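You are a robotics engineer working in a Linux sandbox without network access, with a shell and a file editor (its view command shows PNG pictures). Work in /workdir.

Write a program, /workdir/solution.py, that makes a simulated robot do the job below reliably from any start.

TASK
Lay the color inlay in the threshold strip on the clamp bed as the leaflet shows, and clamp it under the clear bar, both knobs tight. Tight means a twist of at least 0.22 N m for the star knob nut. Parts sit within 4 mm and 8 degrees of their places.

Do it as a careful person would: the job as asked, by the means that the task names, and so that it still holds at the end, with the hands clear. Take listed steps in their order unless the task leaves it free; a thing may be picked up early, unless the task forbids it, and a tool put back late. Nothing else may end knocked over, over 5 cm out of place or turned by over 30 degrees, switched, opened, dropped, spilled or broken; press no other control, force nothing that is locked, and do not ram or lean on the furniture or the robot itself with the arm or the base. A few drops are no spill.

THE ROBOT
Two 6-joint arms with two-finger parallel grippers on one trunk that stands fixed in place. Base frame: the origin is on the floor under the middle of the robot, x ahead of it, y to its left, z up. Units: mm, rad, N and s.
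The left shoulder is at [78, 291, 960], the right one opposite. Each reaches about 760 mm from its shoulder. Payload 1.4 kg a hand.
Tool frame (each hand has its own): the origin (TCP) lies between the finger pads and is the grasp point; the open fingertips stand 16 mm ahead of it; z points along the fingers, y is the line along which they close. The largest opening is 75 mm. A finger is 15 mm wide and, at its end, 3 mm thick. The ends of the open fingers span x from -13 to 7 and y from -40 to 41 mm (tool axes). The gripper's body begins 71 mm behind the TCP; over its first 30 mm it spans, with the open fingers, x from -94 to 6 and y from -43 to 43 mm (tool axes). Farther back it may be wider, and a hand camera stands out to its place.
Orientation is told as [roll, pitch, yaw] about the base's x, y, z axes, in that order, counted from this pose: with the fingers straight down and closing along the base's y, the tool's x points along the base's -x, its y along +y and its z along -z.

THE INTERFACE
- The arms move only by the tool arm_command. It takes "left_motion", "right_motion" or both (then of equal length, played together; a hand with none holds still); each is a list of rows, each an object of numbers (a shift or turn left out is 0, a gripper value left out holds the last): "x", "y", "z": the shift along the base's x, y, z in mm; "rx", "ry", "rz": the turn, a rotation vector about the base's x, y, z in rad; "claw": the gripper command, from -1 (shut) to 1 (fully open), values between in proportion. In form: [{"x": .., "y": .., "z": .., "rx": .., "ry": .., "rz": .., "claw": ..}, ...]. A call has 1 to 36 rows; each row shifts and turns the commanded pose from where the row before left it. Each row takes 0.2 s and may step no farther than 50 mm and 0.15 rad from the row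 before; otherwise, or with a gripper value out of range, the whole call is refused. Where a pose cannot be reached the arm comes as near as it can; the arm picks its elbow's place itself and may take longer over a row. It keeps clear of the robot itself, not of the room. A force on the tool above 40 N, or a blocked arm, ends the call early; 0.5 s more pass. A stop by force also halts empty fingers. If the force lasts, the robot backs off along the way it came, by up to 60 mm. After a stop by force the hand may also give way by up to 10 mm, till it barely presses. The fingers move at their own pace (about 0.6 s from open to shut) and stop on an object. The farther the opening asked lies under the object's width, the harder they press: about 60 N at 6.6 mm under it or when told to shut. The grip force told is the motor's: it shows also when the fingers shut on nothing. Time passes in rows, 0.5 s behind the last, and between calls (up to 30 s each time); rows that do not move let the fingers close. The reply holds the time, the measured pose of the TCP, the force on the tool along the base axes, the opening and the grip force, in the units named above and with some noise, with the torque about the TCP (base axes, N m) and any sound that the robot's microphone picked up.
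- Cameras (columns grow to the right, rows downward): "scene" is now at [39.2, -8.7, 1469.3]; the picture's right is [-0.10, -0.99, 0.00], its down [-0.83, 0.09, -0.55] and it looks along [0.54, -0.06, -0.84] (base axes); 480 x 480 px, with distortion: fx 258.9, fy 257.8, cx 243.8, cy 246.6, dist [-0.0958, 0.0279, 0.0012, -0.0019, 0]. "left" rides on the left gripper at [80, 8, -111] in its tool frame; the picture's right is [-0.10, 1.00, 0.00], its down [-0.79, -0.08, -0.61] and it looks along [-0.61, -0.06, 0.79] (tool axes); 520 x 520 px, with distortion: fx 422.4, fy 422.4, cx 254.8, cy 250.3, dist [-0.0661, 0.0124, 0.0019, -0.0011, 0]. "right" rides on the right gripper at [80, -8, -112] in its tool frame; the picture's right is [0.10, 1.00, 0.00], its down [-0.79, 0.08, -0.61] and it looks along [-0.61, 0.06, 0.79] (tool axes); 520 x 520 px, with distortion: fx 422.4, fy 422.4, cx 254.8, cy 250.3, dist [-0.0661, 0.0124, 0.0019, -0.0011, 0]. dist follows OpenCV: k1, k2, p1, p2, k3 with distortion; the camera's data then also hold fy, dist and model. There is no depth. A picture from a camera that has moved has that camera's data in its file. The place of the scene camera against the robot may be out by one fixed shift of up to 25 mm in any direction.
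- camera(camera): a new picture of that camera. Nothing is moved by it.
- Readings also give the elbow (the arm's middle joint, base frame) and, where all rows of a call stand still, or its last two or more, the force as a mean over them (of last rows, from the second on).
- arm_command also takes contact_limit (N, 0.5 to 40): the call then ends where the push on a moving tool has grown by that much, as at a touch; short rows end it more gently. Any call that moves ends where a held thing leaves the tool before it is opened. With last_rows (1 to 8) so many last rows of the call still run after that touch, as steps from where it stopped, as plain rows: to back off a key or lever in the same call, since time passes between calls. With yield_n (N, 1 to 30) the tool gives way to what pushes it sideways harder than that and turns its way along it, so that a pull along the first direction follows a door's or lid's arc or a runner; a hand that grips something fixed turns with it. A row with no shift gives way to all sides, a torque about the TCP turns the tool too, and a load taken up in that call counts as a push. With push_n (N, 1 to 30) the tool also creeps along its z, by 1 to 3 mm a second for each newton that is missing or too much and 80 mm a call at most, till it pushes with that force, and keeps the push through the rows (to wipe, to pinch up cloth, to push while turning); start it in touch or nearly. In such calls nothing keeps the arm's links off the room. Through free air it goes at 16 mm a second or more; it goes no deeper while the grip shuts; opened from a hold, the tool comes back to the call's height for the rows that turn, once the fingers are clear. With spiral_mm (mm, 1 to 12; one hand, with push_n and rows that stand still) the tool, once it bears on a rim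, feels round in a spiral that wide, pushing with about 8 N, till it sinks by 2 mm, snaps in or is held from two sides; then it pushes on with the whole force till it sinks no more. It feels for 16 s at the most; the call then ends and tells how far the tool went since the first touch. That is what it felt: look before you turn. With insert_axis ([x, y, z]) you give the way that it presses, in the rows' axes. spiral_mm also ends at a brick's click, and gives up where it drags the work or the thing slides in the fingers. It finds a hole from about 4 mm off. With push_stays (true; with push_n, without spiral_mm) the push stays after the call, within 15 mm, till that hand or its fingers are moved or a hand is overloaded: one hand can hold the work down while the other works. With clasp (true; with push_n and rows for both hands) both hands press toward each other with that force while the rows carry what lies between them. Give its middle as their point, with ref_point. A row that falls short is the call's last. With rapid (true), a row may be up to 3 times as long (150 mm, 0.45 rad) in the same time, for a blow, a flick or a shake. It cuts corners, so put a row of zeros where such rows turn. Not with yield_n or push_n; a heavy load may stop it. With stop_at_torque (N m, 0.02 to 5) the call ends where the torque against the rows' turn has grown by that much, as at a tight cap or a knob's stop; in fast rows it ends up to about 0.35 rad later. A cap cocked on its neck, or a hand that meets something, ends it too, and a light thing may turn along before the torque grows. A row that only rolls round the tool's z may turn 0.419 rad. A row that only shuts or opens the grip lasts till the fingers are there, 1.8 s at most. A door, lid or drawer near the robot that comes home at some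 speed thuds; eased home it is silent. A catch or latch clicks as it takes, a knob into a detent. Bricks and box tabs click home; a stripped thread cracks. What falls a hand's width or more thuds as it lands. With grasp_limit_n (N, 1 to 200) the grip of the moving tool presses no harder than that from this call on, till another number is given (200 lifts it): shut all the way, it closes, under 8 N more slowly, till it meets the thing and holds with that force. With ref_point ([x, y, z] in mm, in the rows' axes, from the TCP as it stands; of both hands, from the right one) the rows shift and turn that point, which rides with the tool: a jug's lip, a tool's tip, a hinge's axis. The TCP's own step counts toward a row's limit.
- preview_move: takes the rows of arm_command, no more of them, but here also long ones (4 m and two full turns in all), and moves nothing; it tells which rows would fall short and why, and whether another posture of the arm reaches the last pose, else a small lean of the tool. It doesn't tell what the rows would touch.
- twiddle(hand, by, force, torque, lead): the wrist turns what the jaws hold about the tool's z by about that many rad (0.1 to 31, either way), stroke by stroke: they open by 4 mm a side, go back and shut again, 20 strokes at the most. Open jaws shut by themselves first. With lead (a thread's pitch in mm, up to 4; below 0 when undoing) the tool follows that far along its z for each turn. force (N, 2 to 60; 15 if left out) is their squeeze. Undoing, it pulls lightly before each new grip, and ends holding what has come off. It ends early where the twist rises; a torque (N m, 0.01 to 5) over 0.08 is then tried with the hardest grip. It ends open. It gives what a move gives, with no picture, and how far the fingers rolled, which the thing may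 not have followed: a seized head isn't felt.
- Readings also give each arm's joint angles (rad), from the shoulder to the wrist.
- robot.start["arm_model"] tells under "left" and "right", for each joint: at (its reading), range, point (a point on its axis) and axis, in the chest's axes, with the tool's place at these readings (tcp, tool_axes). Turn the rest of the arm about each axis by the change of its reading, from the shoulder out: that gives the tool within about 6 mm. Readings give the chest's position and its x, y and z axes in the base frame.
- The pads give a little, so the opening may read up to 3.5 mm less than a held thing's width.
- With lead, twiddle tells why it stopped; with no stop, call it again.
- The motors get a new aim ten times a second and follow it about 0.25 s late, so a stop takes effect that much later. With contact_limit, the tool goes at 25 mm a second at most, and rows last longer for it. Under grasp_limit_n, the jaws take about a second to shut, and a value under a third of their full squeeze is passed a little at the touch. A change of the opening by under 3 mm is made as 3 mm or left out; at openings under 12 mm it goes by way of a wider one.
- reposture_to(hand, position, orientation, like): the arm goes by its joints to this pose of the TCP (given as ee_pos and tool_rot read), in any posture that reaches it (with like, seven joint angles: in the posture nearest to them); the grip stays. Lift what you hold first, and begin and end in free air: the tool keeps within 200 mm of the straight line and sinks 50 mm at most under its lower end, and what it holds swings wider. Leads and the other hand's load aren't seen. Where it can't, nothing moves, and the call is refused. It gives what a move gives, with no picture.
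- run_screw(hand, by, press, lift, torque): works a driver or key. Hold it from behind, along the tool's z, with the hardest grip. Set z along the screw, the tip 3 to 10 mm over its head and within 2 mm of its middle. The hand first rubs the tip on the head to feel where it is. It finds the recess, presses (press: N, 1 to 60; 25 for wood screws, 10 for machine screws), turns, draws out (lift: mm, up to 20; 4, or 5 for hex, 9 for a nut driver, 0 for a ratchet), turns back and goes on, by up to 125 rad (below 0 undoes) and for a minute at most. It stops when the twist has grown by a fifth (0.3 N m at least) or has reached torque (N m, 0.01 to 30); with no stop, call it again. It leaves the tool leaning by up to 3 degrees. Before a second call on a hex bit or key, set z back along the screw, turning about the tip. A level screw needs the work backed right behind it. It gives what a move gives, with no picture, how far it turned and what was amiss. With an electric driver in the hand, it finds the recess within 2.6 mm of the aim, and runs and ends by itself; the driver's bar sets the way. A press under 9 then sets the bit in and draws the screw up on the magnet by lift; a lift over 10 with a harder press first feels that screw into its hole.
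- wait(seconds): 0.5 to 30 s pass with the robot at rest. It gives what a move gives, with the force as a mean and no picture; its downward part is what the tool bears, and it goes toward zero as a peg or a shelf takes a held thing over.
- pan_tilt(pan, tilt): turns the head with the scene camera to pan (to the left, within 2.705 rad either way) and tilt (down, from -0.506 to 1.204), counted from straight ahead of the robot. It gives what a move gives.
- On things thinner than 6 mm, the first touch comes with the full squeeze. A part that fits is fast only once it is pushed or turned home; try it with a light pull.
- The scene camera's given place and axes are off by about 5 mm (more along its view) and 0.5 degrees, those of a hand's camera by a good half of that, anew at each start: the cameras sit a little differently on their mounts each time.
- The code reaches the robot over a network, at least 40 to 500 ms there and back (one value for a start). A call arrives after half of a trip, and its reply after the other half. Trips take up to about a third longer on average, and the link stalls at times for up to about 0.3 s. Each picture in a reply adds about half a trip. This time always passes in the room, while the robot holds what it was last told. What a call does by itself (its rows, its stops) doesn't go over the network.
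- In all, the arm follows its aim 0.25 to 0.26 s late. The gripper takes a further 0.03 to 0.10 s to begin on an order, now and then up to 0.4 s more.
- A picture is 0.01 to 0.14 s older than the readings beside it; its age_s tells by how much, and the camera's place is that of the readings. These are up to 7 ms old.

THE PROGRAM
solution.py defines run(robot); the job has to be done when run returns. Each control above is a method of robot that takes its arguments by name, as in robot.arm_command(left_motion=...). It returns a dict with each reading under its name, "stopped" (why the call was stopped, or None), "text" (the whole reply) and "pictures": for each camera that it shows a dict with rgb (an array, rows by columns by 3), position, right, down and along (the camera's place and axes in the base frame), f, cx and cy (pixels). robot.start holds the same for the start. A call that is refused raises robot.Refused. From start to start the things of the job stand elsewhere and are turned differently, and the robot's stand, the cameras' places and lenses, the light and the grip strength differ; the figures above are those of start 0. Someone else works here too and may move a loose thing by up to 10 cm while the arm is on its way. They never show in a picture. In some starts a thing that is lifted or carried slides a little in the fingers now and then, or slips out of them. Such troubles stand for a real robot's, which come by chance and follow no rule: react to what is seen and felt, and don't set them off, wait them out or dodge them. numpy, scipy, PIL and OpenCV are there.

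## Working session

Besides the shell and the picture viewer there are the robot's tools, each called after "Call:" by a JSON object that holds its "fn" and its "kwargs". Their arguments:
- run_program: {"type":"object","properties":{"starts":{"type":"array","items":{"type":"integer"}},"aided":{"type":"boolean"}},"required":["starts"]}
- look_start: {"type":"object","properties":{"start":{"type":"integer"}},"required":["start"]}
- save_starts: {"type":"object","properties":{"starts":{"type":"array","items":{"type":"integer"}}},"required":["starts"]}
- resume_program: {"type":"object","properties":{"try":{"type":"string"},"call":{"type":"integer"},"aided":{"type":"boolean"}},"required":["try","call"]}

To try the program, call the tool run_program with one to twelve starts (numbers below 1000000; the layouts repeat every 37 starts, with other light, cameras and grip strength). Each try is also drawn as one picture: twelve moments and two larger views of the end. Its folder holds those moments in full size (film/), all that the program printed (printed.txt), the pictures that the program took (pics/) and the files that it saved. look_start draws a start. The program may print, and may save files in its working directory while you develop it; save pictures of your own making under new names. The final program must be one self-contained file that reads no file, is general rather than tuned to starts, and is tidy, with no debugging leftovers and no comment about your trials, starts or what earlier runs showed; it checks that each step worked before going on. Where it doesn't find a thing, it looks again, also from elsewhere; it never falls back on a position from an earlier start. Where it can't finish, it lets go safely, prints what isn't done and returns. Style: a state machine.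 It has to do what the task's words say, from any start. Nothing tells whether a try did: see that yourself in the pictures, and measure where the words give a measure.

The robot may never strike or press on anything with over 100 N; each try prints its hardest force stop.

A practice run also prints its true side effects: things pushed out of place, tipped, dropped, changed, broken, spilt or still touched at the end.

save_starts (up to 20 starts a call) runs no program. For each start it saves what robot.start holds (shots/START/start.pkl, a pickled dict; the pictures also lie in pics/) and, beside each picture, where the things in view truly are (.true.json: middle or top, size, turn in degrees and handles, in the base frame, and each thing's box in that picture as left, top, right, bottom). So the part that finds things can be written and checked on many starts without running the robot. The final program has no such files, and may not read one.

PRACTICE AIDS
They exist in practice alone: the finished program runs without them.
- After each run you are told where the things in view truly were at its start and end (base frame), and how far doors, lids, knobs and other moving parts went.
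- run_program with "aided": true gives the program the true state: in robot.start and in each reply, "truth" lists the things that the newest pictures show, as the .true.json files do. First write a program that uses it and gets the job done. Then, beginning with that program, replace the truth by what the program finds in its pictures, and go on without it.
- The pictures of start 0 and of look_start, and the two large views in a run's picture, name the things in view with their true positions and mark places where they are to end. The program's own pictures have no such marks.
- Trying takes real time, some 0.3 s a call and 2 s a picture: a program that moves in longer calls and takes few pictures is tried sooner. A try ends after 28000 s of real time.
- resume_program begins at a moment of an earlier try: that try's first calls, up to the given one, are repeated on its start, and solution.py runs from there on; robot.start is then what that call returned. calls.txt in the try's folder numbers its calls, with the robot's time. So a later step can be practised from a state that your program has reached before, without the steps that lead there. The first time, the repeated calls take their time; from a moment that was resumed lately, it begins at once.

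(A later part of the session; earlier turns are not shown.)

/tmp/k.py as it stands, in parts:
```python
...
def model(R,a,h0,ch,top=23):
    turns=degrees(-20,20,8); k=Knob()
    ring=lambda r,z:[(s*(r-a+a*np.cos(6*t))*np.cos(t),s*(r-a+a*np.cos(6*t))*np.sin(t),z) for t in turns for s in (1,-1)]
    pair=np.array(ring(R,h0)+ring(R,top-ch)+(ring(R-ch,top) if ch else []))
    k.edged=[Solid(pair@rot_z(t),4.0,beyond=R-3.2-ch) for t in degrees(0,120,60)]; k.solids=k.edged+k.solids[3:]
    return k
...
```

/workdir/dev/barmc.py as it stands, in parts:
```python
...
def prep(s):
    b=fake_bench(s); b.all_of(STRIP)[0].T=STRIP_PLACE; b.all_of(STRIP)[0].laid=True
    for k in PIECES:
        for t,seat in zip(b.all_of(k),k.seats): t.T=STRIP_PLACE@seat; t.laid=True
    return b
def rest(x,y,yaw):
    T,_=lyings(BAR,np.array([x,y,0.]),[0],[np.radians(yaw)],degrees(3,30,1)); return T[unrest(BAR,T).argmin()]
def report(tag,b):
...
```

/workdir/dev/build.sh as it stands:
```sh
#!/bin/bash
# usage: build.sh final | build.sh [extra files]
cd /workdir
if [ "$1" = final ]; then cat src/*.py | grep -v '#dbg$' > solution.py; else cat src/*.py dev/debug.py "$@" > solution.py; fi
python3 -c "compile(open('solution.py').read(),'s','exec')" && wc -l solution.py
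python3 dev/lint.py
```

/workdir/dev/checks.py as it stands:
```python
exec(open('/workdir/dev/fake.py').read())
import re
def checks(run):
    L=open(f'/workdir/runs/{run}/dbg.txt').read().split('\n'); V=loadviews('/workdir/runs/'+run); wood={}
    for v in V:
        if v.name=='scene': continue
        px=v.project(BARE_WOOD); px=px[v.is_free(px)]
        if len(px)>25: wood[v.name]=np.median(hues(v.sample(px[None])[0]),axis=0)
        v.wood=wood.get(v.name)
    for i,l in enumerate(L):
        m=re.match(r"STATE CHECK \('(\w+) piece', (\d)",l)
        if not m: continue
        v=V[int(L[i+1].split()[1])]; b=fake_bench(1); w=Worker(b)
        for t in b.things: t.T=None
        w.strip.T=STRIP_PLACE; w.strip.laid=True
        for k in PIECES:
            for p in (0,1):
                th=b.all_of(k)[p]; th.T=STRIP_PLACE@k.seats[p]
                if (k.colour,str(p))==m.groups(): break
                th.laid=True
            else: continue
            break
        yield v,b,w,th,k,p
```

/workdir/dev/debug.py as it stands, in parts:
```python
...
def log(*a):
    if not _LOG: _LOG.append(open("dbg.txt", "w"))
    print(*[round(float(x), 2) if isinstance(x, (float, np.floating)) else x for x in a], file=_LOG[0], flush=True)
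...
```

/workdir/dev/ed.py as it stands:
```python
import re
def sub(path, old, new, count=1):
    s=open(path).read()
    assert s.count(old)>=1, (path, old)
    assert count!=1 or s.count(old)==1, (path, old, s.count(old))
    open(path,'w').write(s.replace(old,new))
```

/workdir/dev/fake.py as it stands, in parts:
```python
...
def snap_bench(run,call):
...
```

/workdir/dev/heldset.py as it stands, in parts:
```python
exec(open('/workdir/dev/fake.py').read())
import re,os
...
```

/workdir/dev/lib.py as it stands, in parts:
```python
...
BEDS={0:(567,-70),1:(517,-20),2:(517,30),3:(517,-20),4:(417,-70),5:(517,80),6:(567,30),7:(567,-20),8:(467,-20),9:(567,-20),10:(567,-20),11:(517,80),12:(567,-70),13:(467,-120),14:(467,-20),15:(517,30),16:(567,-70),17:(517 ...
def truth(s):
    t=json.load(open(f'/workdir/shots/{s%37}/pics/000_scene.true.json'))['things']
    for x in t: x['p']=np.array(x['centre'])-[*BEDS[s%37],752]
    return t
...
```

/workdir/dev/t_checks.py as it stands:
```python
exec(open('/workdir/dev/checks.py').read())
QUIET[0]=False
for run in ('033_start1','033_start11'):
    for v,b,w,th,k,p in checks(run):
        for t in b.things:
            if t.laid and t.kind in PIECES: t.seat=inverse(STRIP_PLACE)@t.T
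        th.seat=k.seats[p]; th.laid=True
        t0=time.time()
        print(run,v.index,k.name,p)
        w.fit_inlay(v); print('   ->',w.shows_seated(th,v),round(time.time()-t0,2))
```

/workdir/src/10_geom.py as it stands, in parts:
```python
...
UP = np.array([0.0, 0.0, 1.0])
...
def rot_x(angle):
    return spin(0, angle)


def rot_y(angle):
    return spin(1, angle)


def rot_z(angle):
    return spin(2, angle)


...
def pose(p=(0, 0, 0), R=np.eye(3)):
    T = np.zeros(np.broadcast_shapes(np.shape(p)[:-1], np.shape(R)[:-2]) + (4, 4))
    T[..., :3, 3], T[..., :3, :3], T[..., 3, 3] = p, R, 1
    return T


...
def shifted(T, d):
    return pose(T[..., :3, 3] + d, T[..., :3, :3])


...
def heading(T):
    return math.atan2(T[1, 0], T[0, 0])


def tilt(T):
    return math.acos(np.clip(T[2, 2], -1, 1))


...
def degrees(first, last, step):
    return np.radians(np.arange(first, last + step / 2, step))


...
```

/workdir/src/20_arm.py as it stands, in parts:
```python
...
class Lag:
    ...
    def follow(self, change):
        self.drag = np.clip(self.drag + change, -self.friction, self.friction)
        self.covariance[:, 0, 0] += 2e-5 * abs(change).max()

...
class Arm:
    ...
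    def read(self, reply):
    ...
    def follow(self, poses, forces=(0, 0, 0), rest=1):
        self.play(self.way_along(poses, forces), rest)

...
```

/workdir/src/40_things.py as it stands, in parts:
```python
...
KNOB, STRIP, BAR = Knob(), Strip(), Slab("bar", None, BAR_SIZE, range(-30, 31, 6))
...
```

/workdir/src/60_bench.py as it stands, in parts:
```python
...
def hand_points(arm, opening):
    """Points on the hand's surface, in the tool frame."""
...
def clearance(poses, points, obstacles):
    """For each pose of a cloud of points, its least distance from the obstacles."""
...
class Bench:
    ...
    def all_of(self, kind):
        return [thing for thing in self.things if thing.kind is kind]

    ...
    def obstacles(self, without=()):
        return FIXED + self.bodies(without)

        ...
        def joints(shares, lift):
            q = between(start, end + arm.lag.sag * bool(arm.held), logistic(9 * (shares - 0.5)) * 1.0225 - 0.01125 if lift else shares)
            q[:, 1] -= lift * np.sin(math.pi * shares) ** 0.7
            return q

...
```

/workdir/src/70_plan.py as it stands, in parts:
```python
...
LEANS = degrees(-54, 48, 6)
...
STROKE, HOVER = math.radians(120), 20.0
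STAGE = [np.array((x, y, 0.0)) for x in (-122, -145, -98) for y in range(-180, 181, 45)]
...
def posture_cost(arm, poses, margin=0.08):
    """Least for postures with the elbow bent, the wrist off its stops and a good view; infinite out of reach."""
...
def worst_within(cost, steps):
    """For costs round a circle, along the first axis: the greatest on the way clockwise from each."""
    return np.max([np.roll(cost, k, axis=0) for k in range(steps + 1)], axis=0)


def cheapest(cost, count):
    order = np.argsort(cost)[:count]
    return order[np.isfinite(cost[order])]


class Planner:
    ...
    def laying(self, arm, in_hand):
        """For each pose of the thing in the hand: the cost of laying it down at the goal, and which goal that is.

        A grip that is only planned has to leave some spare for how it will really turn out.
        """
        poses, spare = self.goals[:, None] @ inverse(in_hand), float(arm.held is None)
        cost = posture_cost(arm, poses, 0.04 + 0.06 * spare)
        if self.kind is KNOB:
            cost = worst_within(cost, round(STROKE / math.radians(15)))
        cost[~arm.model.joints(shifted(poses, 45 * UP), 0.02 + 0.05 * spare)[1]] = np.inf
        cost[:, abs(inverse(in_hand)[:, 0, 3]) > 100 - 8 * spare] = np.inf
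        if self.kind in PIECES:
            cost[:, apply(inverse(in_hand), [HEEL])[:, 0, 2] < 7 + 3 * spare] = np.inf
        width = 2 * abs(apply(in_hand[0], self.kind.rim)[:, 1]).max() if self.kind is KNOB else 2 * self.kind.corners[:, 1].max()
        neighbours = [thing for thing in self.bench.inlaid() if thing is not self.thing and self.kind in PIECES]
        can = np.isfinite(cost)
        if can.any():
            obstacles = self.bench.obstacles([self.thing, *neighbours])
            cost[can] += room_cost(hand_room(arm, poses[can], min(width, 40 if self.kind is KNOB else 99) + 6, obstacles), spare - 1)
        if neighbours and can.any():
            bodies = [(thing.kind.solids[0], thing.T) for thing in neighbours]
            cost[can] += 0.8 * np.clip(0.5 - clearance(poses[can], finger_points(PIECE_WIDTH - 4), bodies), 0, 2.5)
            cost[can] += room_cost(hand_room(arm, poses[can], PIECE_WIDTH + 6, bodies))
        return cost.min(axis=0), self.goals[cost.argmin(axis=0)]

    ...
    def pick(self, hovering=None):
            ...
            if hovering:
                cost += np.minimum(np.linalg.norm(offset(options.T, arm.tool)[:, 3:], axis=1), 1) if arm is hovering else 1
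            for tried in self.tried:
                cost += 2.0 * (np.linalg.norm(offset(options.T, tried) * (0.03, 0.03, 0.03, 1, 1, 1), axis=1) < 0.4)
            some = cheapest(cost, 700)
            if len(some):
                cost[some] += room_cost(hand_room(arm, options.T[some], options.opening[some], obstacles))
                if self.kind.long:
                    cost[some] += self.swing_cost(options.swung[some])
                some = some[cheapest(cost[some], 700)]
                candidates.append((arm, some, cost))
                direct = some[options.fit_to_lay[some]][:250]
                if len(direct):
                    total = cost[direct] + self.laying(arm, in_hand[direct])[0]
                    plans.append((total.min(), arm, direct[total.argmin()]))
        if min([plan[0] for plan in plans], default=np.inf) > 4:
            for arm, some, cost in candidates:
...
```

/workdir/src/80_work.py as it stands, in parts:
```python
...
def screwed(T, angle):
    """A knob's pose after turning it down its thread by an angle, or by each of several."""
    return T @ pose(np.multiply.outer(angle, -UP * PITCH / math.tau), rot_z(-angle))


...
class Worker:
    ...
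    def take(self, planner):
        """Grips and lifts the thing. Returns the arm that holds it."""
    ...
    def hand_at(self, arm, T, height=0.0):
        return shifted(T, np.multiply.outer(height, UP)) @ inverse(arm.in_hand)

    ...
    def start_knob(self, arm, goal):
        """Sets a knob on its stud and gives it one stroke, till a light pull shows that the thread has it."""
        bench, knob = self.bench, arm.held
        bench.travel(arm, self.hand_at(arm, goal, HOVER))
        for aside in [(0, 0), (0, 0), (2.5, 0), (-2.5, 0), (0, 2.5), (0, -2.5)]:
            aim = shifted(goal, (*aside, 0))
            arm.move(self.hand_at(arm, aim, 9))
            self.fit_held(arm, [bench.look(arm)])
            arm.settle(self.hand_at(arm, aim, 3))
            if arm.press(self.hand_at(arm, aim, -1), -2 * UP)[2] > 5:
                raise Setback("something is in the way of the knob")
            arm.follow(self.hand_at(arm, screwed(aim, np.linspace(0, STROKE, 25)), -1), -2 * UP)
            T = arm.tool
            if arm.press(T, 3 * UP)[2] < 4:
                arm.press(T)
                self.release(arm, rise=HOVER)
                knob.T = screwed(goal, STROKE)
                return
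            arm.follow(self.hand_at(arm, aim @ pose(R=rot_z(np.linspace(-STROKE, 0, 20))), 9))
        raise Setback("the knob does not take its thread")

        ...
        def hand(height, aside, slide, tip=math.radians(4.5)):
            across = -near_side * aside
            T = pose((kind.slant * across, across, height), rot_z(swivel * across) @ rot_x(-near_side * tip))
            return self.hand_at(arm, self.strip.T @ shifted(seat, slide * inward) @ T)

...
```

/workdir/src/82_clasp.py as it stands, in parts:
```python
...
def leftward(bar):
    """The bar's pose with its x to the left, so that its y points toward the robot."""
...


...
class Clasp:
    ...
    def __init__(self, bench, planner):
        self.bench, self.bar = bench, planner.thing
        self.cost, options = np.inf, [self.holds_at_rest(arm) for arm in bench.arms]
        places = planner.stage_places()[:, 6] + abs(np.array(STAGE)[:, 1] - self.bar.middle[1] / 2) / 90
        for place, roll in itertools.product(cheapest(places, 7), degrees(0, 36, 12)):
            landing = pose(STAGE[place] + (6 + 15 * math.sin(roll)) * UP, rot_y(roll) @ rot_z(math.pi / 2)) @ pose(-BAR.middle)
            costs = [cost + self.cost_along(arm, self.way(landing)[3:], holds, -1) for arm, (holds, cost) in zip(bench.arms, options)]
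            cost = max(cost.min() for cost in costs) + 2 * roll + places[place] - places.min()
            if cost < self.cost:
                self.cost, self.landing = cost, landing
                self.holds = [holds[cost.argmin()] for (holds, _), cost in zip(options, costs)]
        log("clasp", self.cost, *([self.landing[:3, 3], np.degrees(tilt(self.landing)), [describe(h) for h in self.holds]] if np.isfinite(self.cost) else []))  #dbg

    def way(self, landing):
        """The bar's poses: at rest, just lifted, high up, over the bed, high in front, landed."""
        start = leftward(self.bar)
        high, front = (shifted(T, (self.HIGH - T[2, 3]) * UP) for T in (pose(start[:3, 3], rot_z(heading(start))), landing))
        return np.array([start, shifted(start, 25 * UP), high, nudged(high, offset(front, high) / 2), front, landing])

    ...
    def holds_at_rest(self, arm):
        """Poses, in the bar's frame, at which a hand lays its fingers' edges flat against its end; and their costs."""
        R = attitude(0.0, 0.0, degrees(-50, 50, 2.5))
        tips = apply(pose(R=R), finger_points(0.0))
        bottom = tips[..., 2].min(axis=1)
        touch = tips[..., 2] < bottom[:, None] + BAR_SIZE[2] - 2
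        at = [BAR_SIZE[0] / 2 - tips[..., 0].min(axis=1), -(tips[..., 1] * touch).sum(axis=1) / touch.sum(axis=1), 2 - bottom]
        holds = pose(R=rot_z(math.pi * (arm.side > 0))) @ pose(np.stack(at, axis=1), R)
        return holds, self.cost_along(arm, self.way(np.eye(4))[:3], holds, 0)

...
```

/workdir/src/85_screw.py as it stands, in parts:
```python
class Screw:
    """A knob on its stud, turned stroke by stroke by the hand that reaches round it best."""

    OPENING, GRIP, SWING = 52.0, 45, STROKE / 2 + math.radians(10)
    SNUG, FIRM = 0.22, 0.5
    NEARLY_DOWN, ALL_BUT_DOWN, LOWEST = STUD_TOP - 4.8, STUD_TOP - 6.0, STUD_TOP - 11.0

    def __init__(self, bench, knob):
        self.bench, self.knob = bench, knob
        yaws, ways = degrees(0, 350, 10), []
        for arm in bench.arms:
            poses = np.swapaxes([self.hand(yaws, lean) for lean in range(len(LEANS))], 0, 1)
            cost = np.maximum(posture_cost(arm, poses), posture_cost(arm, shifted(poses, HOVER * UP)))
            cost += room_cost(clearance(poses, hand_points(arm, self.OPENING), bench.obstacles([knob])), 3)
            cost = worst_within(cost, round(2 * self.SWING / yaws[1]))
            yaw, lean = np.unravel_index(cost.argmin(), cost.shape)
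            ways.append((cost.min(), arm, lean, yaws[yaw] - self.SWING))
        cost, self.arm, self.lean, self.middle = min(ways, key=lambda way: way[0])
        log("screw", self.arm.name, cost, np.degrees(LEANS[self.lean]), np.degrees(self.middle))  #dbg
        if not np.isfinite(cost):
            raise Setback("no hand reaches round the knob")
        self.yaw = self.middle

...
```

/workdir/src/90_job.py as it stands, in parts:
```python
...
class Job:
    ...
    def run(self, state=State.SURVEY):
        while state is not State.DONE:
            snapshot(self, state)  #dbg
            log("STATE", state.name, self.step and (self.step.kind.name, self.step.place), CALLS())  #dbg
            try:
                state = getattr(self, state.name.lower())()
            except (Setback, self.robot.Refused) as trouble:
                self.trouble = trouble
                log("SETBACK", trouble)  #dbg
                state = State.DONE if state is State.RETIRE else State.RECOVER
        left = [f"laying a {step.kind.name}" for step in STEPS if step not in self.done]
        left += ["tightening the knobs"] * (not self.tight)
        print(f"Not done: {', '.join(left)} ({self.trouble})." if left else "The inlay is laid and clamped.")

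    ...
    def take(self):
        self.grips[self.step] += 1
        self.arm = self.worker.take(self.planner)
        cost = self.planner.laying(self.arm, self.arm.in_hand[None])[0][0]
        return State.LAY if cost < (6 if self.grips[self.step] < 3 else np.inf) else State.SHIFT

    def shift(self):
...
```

```bash
cd /workdir && cat > /tmp/a.py <<'E'
exec(open('/workdir/dev/fake.py').read())
b=snap_bench('036_start16',676); knob=b.all_of(KNOB)[0] if b.all_of(KNOB)[0].T[1,3]>0 else b.all_of(KNOB)[1]
bases=[a.model.base.copy() for a in b.arms]
for dx,dy in ((0,0),(0,-50),(20,-50)):
  for a,B in zip(b.arms,bases): a.model.base=shifted(B,(-dx,-dy,0))
  for m in (0.1,0.04):
    s=Screw.__new__(Screw); s.knob=knob; yaws=degrees(0,350,10)
    for arm in b.arms:
        poses=np.swapaxes([s.hand(yaws,l) for l in range(len(LEANS))],0,1)
        room=clearance(poses,hand_points(arm,52),b.obstacles([knob]))
        c0=posture_cost(arm,poses,m); c1=posture_cost(arm,shifted(poses,20*UP),m); 
        for l in range(0,7):
            print(dx,dy,m,arm.name,'%4.0f'%np.degrees(LEANS[l]),''.join('.' if not np.isfinite(a) else 'h' if not np.isfinite(h) else 'r' if r<3 else str(min(9,int(a))) for a,h,r in zip(c0[:,l],c1[:,l],room[:,l])))
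E
python3 /tmp/a.py | grep -v '\.\{36\}'
```

```text
0 0 0.1 left  -54 33333h.....................333333333
0 0 0.1 left  -48 22222......................322222222
0 0 0.1 left  -42 22222......................322222222
0 0 0.1 left  -36 11114......................411111111
0 0 0.1 left  -30 1112h......................h21111111
0 0 0.1 left  -24 113.........................h3111001
0 0 0.1 left  -18 ................................hhh.
0 0 0.1 right  -54 333333333..........................6
0 0 0.1 right  -48 32222223............................
0 0 0.1 right  -42 .h22223.............................
0 0 0.04 left  -54 33333h.....................333333333
0 0 0.04 left  -48 22222h.....................322222222
0 0 0.04 left  -42 22222......................322222222
0 0 0.04 left  -36 11114......................411111111
0 0 0.04 left  -30 1112h......................h21111111
0 0 0.04 left  -24 113h........................h3111001
0 0 0.04 left  -18 ...............................hhhhh
0 0 0.04 right  -54 333333333..........................6
0 0 0.04 right  -48 32222223............................
0 0 0.04 right  -42 .h22223.............................
0 -50 0.1 left  -54 3333h......................333333333
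0 -50 0.1 left  -48 2223.......................322222222
0 -50 0.1 left  -42 2224.......................522222222
0 -50 0.1 left  -36 112.........................31111111
0 -50 0.1 left  -30 13h..........................3111111
0 -50 0.1 left  -24 ...............................h445h
0 -50 0.1 right  -54 3333333335........................33
0 -50 0.1 right  -48 222222222.........................h2
0 -50 0.1 right  -42 22222222h..........................3
0 -50 0.1 right  -36 h211112.............................
0 -50 0.04 left  -54 3333h......................333333333
0 -50 0.04 left  -48 2223.......................322222222
0 -50 0.04 left  -42 2224.......................522222222
0 -50 0.04 left  -36 112h........................31111111
0 -50 0.04 left  -30 13h.........................h3111111
0 -50 0.04 left  -24 h.............................hh445h
0 -50 0.04 right  -54 3333333335........................33
0 -50 0.04 right  -48 222222222.........................h2
0 -50 0.04 right  -42 22222222h..........................3
0 -50 0.04 right  -36 h211112.............................
20 -50 0.1 left  -54 3333.......................633333333
20 -50 0.1 left  -48 2225........................32222222
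20 -50 0.1 left  -42 222.........................42222222
20 -50 0.1 left  -36 12h..........................3111111
20 -50 0.1 left  -30 h.............................h42223
20 -50 0.1 right  -54 333333333.........................h3
20 -50 0.1 right  -48 22222222...........................3
20 -50 0.1 right  -42 3222222h............................
20 -50 0.1 right  -36 ..h3h...............................
20 -50 0.04 left  -54 3333.......................633333333
20 -50 0.04 left  -48 2225........................32222222
20 -50 0.04 left  -42 222.........................42222222
20 -50 0.04 left  -36 12h..........................3111111
20 -50 0.04 left  -30 5.............................h42223
20 -50 0.04 right  -54 333333333.........................h3
20 -50 0.04 right  -48 22222222...........................3
20 -50 0.04 right  -42 3222222h............................
20 -50 0.04 right  -36 ..h34h..............................
```

```bash
cd /workdir && python3 - <<'E'
exec(open('dev/ed.py').read())
S='src/85_screw.py'
sub(S,'''    OPENING, GRIP, SWING = 52.0, 45, STROKE / 2 + math.radians(10)
''','''    OPENING, GRIP = 52.0, 45
''')
sub(S,'''            cost = worst_within(cost, round(2 * self.SWING / yaws[1]))
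            yaw, lean = np.unravel_index(cost.argmin(), cost.shape)
            ways.append((cost.min(), arm, lean, yaws[yaw] - self.SWING))
        cost, self.arm, self.lean, self.middle = min(ways, key=lambda way: way[0])
        log("screw", self.arm.name, cost, np.degrees(LEANS[self.lean]), np.degrees(self.middle))  #dbg
''','''            for steps, slowness in ((14, 0.0), (8, 1.5)):
                worst, swing = worst_within(cost, steps) + slowness, steps * yaws[1] / 2
                yaw, lean = np.unravel_index(worst.argmin(), worst.shape)
                ways.append((worst.min(), arm, lean, yaws[yaw] - swing, swing))
        cost, self.arm, self.lean, self.middle, self.swing = min(ways, key=lambda way: way[0])
        log("screw", self.arm.name, cost, np.degrees(LEANS[self.lean]), np.degrees(self.middle), np.degrees(self.swing))  #dbg
''')
s=open(S).read().replace('self.SWING','self.swing'); open(S,'w').write(s)
P='src/70_plan.py'
sub(P,'''            cost = worst_within(cost, round(STROKE / math.radians(15)))
''','''            cost = np.minimum(worst_within(cost, 8), worst_within(cost, 5) + 2.5)
''')
W='src/80_work.py'
sub(W,'''            arm.follow(self.hand_at(arm, screwed(aim, np.linspace(0, STROKE, 25)), -1), -2 * UP)
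            T = arm.tool
''','''            turns = np.linspace(0, STROKE, 25)
            turns = turns[:16] if goal[1, 3] < 0 and not hasattr(self, "once") and not setattr(self, "once", 1) else turns  #dbg
            turns = turns[np.cumprod(arm.model.joints(self.hand_at(arm, screwed(aim, turns)), 0.02)[1] | (turns < 0.5)) > 0]
            arm.follow(self.hand_at(arm, screwed(aim, turns), -1), -2 * UP)
            T = arm.tool
''')
sub(W,'knob.T = screwed(goal, STROKE)','knob.T = screwed(goal, turns[-1])')
sub(W,'pose(R=rot_z(np.linspace(-STROKE, 0, 20))), 9))','pose(R=rot_z(-turns[::-1])), 9))')
J='src/90_job.py'
sub(J,'''            except (Setback, self.robot.Refused) as trouble:
                self.trouble = trouble
''','''            except (Setback, self.robot.Refused, ValueError, IndexError, TypeError, RuntimeError) as trouble:
                self.trouble = trouble
                isinstance(trouble, Setback) or log("CRASH", __import__("traceback").format_exc())  #dbg
''')
sub(J,'''        self.arm = self.worker.take(self.planner)
        cost = self.planner.laying(self.arm, self.arm.in_hand[None])[0][0]
''','''        self.arm = self.worker.take(self.planner)
        cost = self.planner.laying(self.arm, self.arm.in_hand[None])[0][0]
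        log("  laying cost", cost)  #dbg
''')
E
sed -n 625,650p runs/036_start7/dbg.txt | cut -c1-170
```

```text
look 99 right (0.98, 180) at [-34.6 -64.3 189. ] moved [-0.   0.1 -0.1 -0.   0.  -0. ]
slab bar 1.98 1.57 [144. -72.]
  way 2 0.9 229 0.75 [150.3 -69.8  -5.4] 20.55
STATE FETCH ('bar', 0) call 536 t=1182 cpu=71 rss=1164
clasp inf
tow 14.29 right y-90 l0 r50 [168.4 -29.9   5.6] y-90 l0 r45 [129.  -29.9  23. ]
look 100 right (1.0, 14) at [124.3 -26.1  46.3] moved [0. 0. 0. 0. 0. 0.]
  way 1 0.53 72 0.0 [152.9 -69.8 -12. ] 0.0
  way 2 0.53 72 0.05 [152.2 -69.8 -10.9] 3.5
     move [ 3.1  1.6  2.5 -0.  -0.3  0.1] sag [  2.2 -46.1  50.  -43.2   1.3  -1.4] [2.1 9.6 1.2 3.4 2.5 2.5]
     move [ 5.9  2.3 13.8  0.8 -1.7  0.1] sag [  2.8 -43.6  50.  -39.7   3.2  -1.6] [2.2 9.1 3.3 2.7 2.8 2.5]
     move [ 4.6  3.  12.3  0.5 -1.3  0.2] sag [  1.5 -44.7  50.  -44.    3.7  -1.1] [1.8 8.9 5.2 1.8 2.9 2.4]
     move [ 5.7  1.8 12.5  0.6 -1.7 -0.1] sag [  1.7 -43.   50.  -40.5   2.6  -1.2] [1.8 8.5 5.9 1.5 2.8 2.4]
SETBACK something is in the way of the right hand
STATE RECOVER ('bar', 0) call 544 t=1203 cpu=73 rss=1164
     move [ 3.4 -2.8 -5.7 -0.   0.7  0.2] sag [  5.  -27.2  43.4 -24.9  11.8   5. ] [1.8 8.6 6.  1.5 2.8 2.4]
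STATE CHOOSE ('bar', 0) call 551 t=1213 cpu=73 rss=1164
STATE FIND ('bar', 0) call 551 t=1213 cpu=73 rss=1164
STATE FETCH ('bar', 0) call 551 t=1213 cpu=73 rss=1164
clasp 3.6 [-123.2    0.     3.2] 12.0 ['y0 l0 r-48', 'y180 l0 r40']
```

```bash
cd /workdir && cat dev/barmc.py && python3 - <<'E'
exec(open('/workdir/dev/lib.py').read())
for s in range(20):
    for t in truth(s):
        if 'clear' in t['name']: print(s,BEDS[s],t['p'],t['yaw'],t['tilt'],end=' | ')
    if s%2: print()
E
```

```text
exec(open('/workdir/dev/fake.py').read())
INL=True
def prep(s):
    b=fake_bench(s); b.all_of(STRIP)[0].T=STRIP_PLACE; b.all_of(STRIP)[0].laid=True
    for k in PIECES:
        for t,seat in zip(b.all_of(k),k.seats): t.T=STRIP_PLACE@seat; t.laid=True
    return b
def rest(x,y,yaw):
    T,_=lyings(BAR,np.array([x,y,0.]),[0],[np.radians(yaw)],degrees(3,30,1)); return T[unrest(BAR,T).argmin()]
def report(tag,b):
    bar=b.all_of(BAR)[0]; t0=time.time(); pl=Planner(b,bar,BAR_PLACE); p=pl.pick(); t1=time.time(); c=Clasp(b,pl)
    s='-'
    if p:
        ih=inverse(p.T)@p.swung
        s='%.1f %s %s sw%d sh%d lay%.1f'%(p.cost,p.arm.name[0],desc(p.T),np.degrees(wrap(heading(p.swung)-heading(bar.T))),inverse(ih)[0,3],pl.laying(p.arm,ih[None])[0][0])
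    print(tag,np.rint(bar.middle[:2]),round(np.degrees(heading(bar.T))%180),'|',s,'| clasp %.1f'%c.cost,*([c.landing[:2,3],round(np.degrees(tilt(c.landing))),[describe(h) for h in c.holds]] if c.cost<99 else []),'t %.1f %.1f'%(t1-t0,time.time()-t1),flush=True)
    if min(p.cost if p else 99,c.cost)>EASY:
        t=Tow(b,bar,min(p.cost if p else 99,c.cost)>16); print(tag,'    tow %.1f'%t.cost,*([t.arm.name[0],describe(t.first),t.first[:3,3],describe(t.last),t.last[:3,3]] if t.cost<99 else []),flush=True)
    return p,c
if __name__=='__main__' and len(sys.argv)<2:
    for s in range(20):
        b=prep(s)
        if b.all_of(BAR)[0].T is not None: report((s,BEDS[s]),b)
0 (567, -70) [154. -32.   3.] 106.0 8 | 1 (517, -20) [130. -34.   6.] 96.0 0 | 
2 (517, 30) [193. -78.  -6.] -90.0 0 | 3 (517, -20) [100.   0.   6.] -90.0 0 | 
4 (417, -70) [161. 141.   3.] 72.0 7 | 5 (517, 80) [100.   0.   6.] -90.0 0 | 
6 (567, 30) [118. -34.   6.] -95.0 0 | 7 (567, -20) [162. -65.   2.] -77.0 9 | 
8 (467, -20) [ 168. -116.   -6.] -91.0 0 | 9 (567, -20) [ 136. -160.    6.] -104.0 12 | 
10 (567, -20) [159.  14.   3.] 105.0 8 | 11 (517, 80) [ 96. 109.   6.] 85.0 0 | 
12 (567, -70) [ 143. -162.    5.] 70.0 9 | 13 (467, -120) [130.  10.   6.] -94.0 0 | 
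14 (467, -20) [145.  -2.   3.] 85.0 17 | 15 (517, 30) [100.   0.   6.] -90.0 0 | 
16 (567, -70) [100.   0.   6.] -90.0 0 | 17 (517, 30) [100.   0.   6.] -90.0 0 | 
18 (467, 80) [167.  -2.   2.] -74.0 7 | 19 (517, -70) [128. -17.   6.] 89.0 0 | 
```

```bash
cd /workdir && python3 - <<'E'
exec(open('dev/ed.py').read())
C='src/82_clasp.py'
sub(C,'''        self.bench, self.bar = bench, planner.thing
        self.cost, options = np.inf, [self.holds_at_rest(arm) for arm in bench.arms]
''','''        self.bench, self.bar = bench, planner.thing
        self.roll = math.atan2(*leftward(self.bar)[2, 1:3])
        self.cost, options = np.inf, [self.holds_at_rest(arm) for arm in bench.arms]
''')
sub(C,'''        for place, roll in itertools.product(cheapest(places, 7), degrees(0, 36, 12)):
            landing = pose(STAGE[place] + (6 + 15 * math.sin(roll)) * UP, rot_y(roll) @ rot_z(math.pi / 2)) @ pose(-BAR.middle)
''','''        for place, roll in itertools.product(cheapest(places, 7), np.minimum(self.roll + degrees(0, 36, 12), 0.85)):
            landing = pose(STAGE[place] + (6 + 15 * abs(math.sin(roll))) * UP, rot_y(roll) @ rot_z(math.pi / 2)) @ pose(-BAR.middle)
''')
sub(C,'+ 2 * roll + places[place]','+ 2 * abs(roll) + places[place]')
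sub(C,'''        high, front = (shifted(T, (self.HIGH - T[2, 3]) * UP) for T in (pose(start[:3, 3], rot_z(heading(start))), landing))
''','''        level = pose(start[:3, 3], rot_z(heading(start)) @ rot_x(self.roll))
        high, front = (shifted(T, (self.HIGH - T[2, 3]) * UP) for T in (level, landing))
''')
sub(C,'degrees(-50, 50, 2.5))','degrees(-65, 65, 2.5))')
E
cat > /tmp/a.py <<'E'
sys_argv=None
import sys; sys.argv=['a','b']
exec(open('/workdir/dev/barmc.py').read())
b=snap_bench('036_start7',536); report('s7',b)
for s in (0,7):
  for x,y,yaw in ((140,-70,90),(146,-30,90),(150,0,88),(146,40,93),(150,-100,85)):
    b=prep(s); b.all_of(BAR)[0].T=rest(x,y,yaw); report((s,round(np.degrees(tilt(b.all_of(BAR)[0].T)))),b)
E
python3 /tmp/a.py; grep -n "STATE FIND ('bar'" -A12 runs/036_start7/dbg.txt | grep -v '     move' | cut -c1-150 | head -30
```

```text
s7 [152. -70.] 90 | - | clasp 8.6 [-125.2    0. ] 33 ['y0 l0 r-63', 'y180 l0 r60'] t 1.6 0.7
s7     tow 14.3 r y-90 l0 r50 [168.4 -29.9   5.6] y-90 l0 r45 [129.  -29.9  23. ]
(0, 30) [140. -70.] 90 | - | clasp inf t 1.4 0.6
(0, 30)     tow -1.1 r y-90 l0 r35 [ 130.2 -252.    15.6] y-90 l0 r35 [ 130.2 -115.    15.6]
(0, 25) [146. -30.] 90 | - | clasp inf t 1.5 0.7
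(0, 25)     tow 11.1 r y-90 l0 r45 [162.4 -30.    4.9] y-90 l0 r40 [130.1 -30.   24. ]
(0, 19) [150.   0.] 88 | - | clasp 6.6 [-124.    0.] 19 ['y0 l0 r-63', 'y180 l0 r55'] t 1.4 0.7
(0, 19)     tow 15.1 r y-90 l0 r50 [164.5 -46.    7.8] y-90 l0 r40 [130.1 -46.   24. ]
(0, 20) [146.  40.] 93 | - | clasp 3.3 [-126.2    0. ] 44 ['y0 l0 r-60', 'y180 l0 r63'] t 1.5 0.7
(0, 20)     tow 8.7 r y-90 l0 r50 [165.8 -38.4   6.7] y-90 l0 r40 [130.1 -38.4  24. ]
(0, 15) [ 150. -100.] 85 | - | clasp inf t 1.5 0.7
(0, 15)     tow 8.2 r y-90 l0 r50 [169.5 -62.7   9.3] y-90 l0 r40 [130.1 -62.7  24. ]
(7, 30) [140. -70.] 90 | - | clasp inf t 1.3 0.8
(7, 30)     tow 1.2 r y-90 l0 r35 [ 130.2 -252.    15.6] y-90 l0 r35 [ 130.2 -165.    15.6]
(7, 25) [146. -30.] 90 | - | clasp 8.4 [-125.6    0. ] 37 ['y0 l0 r-63', 'y180 l0 r63'] t 1.5 0.8
(7, 25)     tow inf
(7, 19) [150.   0.] 88 | - | clasp 3.4 [-125.1    0. ] 31 ['y0 l0 r-63', 'y180 l0 r60'] t 1.5 0.8
(7, 19)     tow 14.6 l y-120 l0 r45 [172.6 124.9   7.1] y-120 l0 r40 [131.5 124.4  24. ]
(7, 20) [146.  40.] 93 | - | clasp 3.8 [-125.2    0. ] 32 ['y0 l0 r-60', 'y180 l0 r63'] t 1.6 0.8
(7, 20)     tow 10.4 r y-90 l0 r50 [167.8 -78.3   6. ] y-90 l0 r40 [130.1 -78.3  24. ]
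(7, 15) [ 150. -100.] 85 | - | clasp inf t 1.5 0.8
(7, 15)     tow 9.9 r y-90 l0 r55 [168.6 -62.7   8.2] y-90 l0 r40 [130.1 -62.7  24. ]
584:STATE FIND ('bar', 0) call 503 t=1075 cpu=62 rss=1164
585-STATE FETCH ('bar', 0) call 503 t=1075 cpu=62 rss=1164
586-clasp inf
587-tow 9.13 right y-90 l0 r55 [ 195.6 -137.    10.3] y-90 l0 r40 [ 152.7 -137.    24. ]
588-look 94 right (1.0, 11) at [ 149.9 -133.2   47.7] moved [0. 0. 0. 0. 0. 0.]
589-  way 2 1.0 124 1.04 [161.8 -67.3  -4.2] 9.45
591-     press [-1.4 -0.  -1.8 -0.4  0.7  0.2]
592-  towed [ -3.8  -5.7 -11.1  -0.7   1.3  -0.5]
594:STATE FIND ('bar', 0) call 512 t=1110 cpu=65 rss=1164
595-look 95 right (0.99, 186) at [-35.6 -64.  188.5] moved [ 0.3  0.2 -0.1  0.1  0.  -0. ]
596-slab bar 1.44 1.48 [159. -66.]
597-  way 2 0.47 120 1.4 [158.3 -61.3  -4.9] 10.23
598-STATE FETCH ('bar', 0) call 514 t=1114 cpu=66 rss=1164
599-clasp inf
600-tow 12.62 right y-90 l0 r60 [177.4 -24.    8.6] y-90 l0 r45 [129. -24.  23.]
601-look 96 right (1.0, 28) at [129.4 -19.   46.4] moved [ 1.  -0.1  1.3 -0.  -0.1  0. ]
602-  way 1 0.85 113 0.17 [168.6 -62.1 -12.1] 0.04
603-  way 2 0.43 53 1.57 [156.7 -60.6  -4.6] 10.12
606-     press [ 1.7  0.5  1.2  0.2 -0.2  0.1]
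--
609:STATE FIND ('bar', 0) call 523 t=1145 cpu=68 rss=1164
610-look 97 right (0.98, 179) at [-34.3 -64.4 190.7] moved [-0.1  0.1 -0.   0.  -0.  -0. ]
611-slab bar 1.98 1.57 [144. -72.]
612-  way 2 0.91 230 0.83 [150.3 -72.1  -5.4] 20.57
613-STATE FETCH ('bar', 0) call 525 t=1149 cpu=68 rss=1164
614-clasp inf
615-tow 13.92 right y-90 l0 r50 [168.3 -32.1   5.6] y-90 l0 r45 [129.  -32.1  23. ]
616-look 98 right (1.0, 12) at [124.9 -26.9  49.6] moved [0. 0. 0. 0. 0. 0.]
617-  way 1 0.53 72 0.0 [152.3 -72.1 -12. ] 0.0
618-  way 2 1.0 133 0.1 [150.1 -72.1  -6. ] 20.71
```

```bash
cd /workdir && dev/build.sh && python3 dev/t_checks.py | grep -c "True"
```

```text
2700 solution.py
unknown attribute model __dict__ 2686
unknown attribute lag __dict__ 2686
unknown attribute model __dict__ 2677
unknown attribute lag __dict__ 2677
21
```

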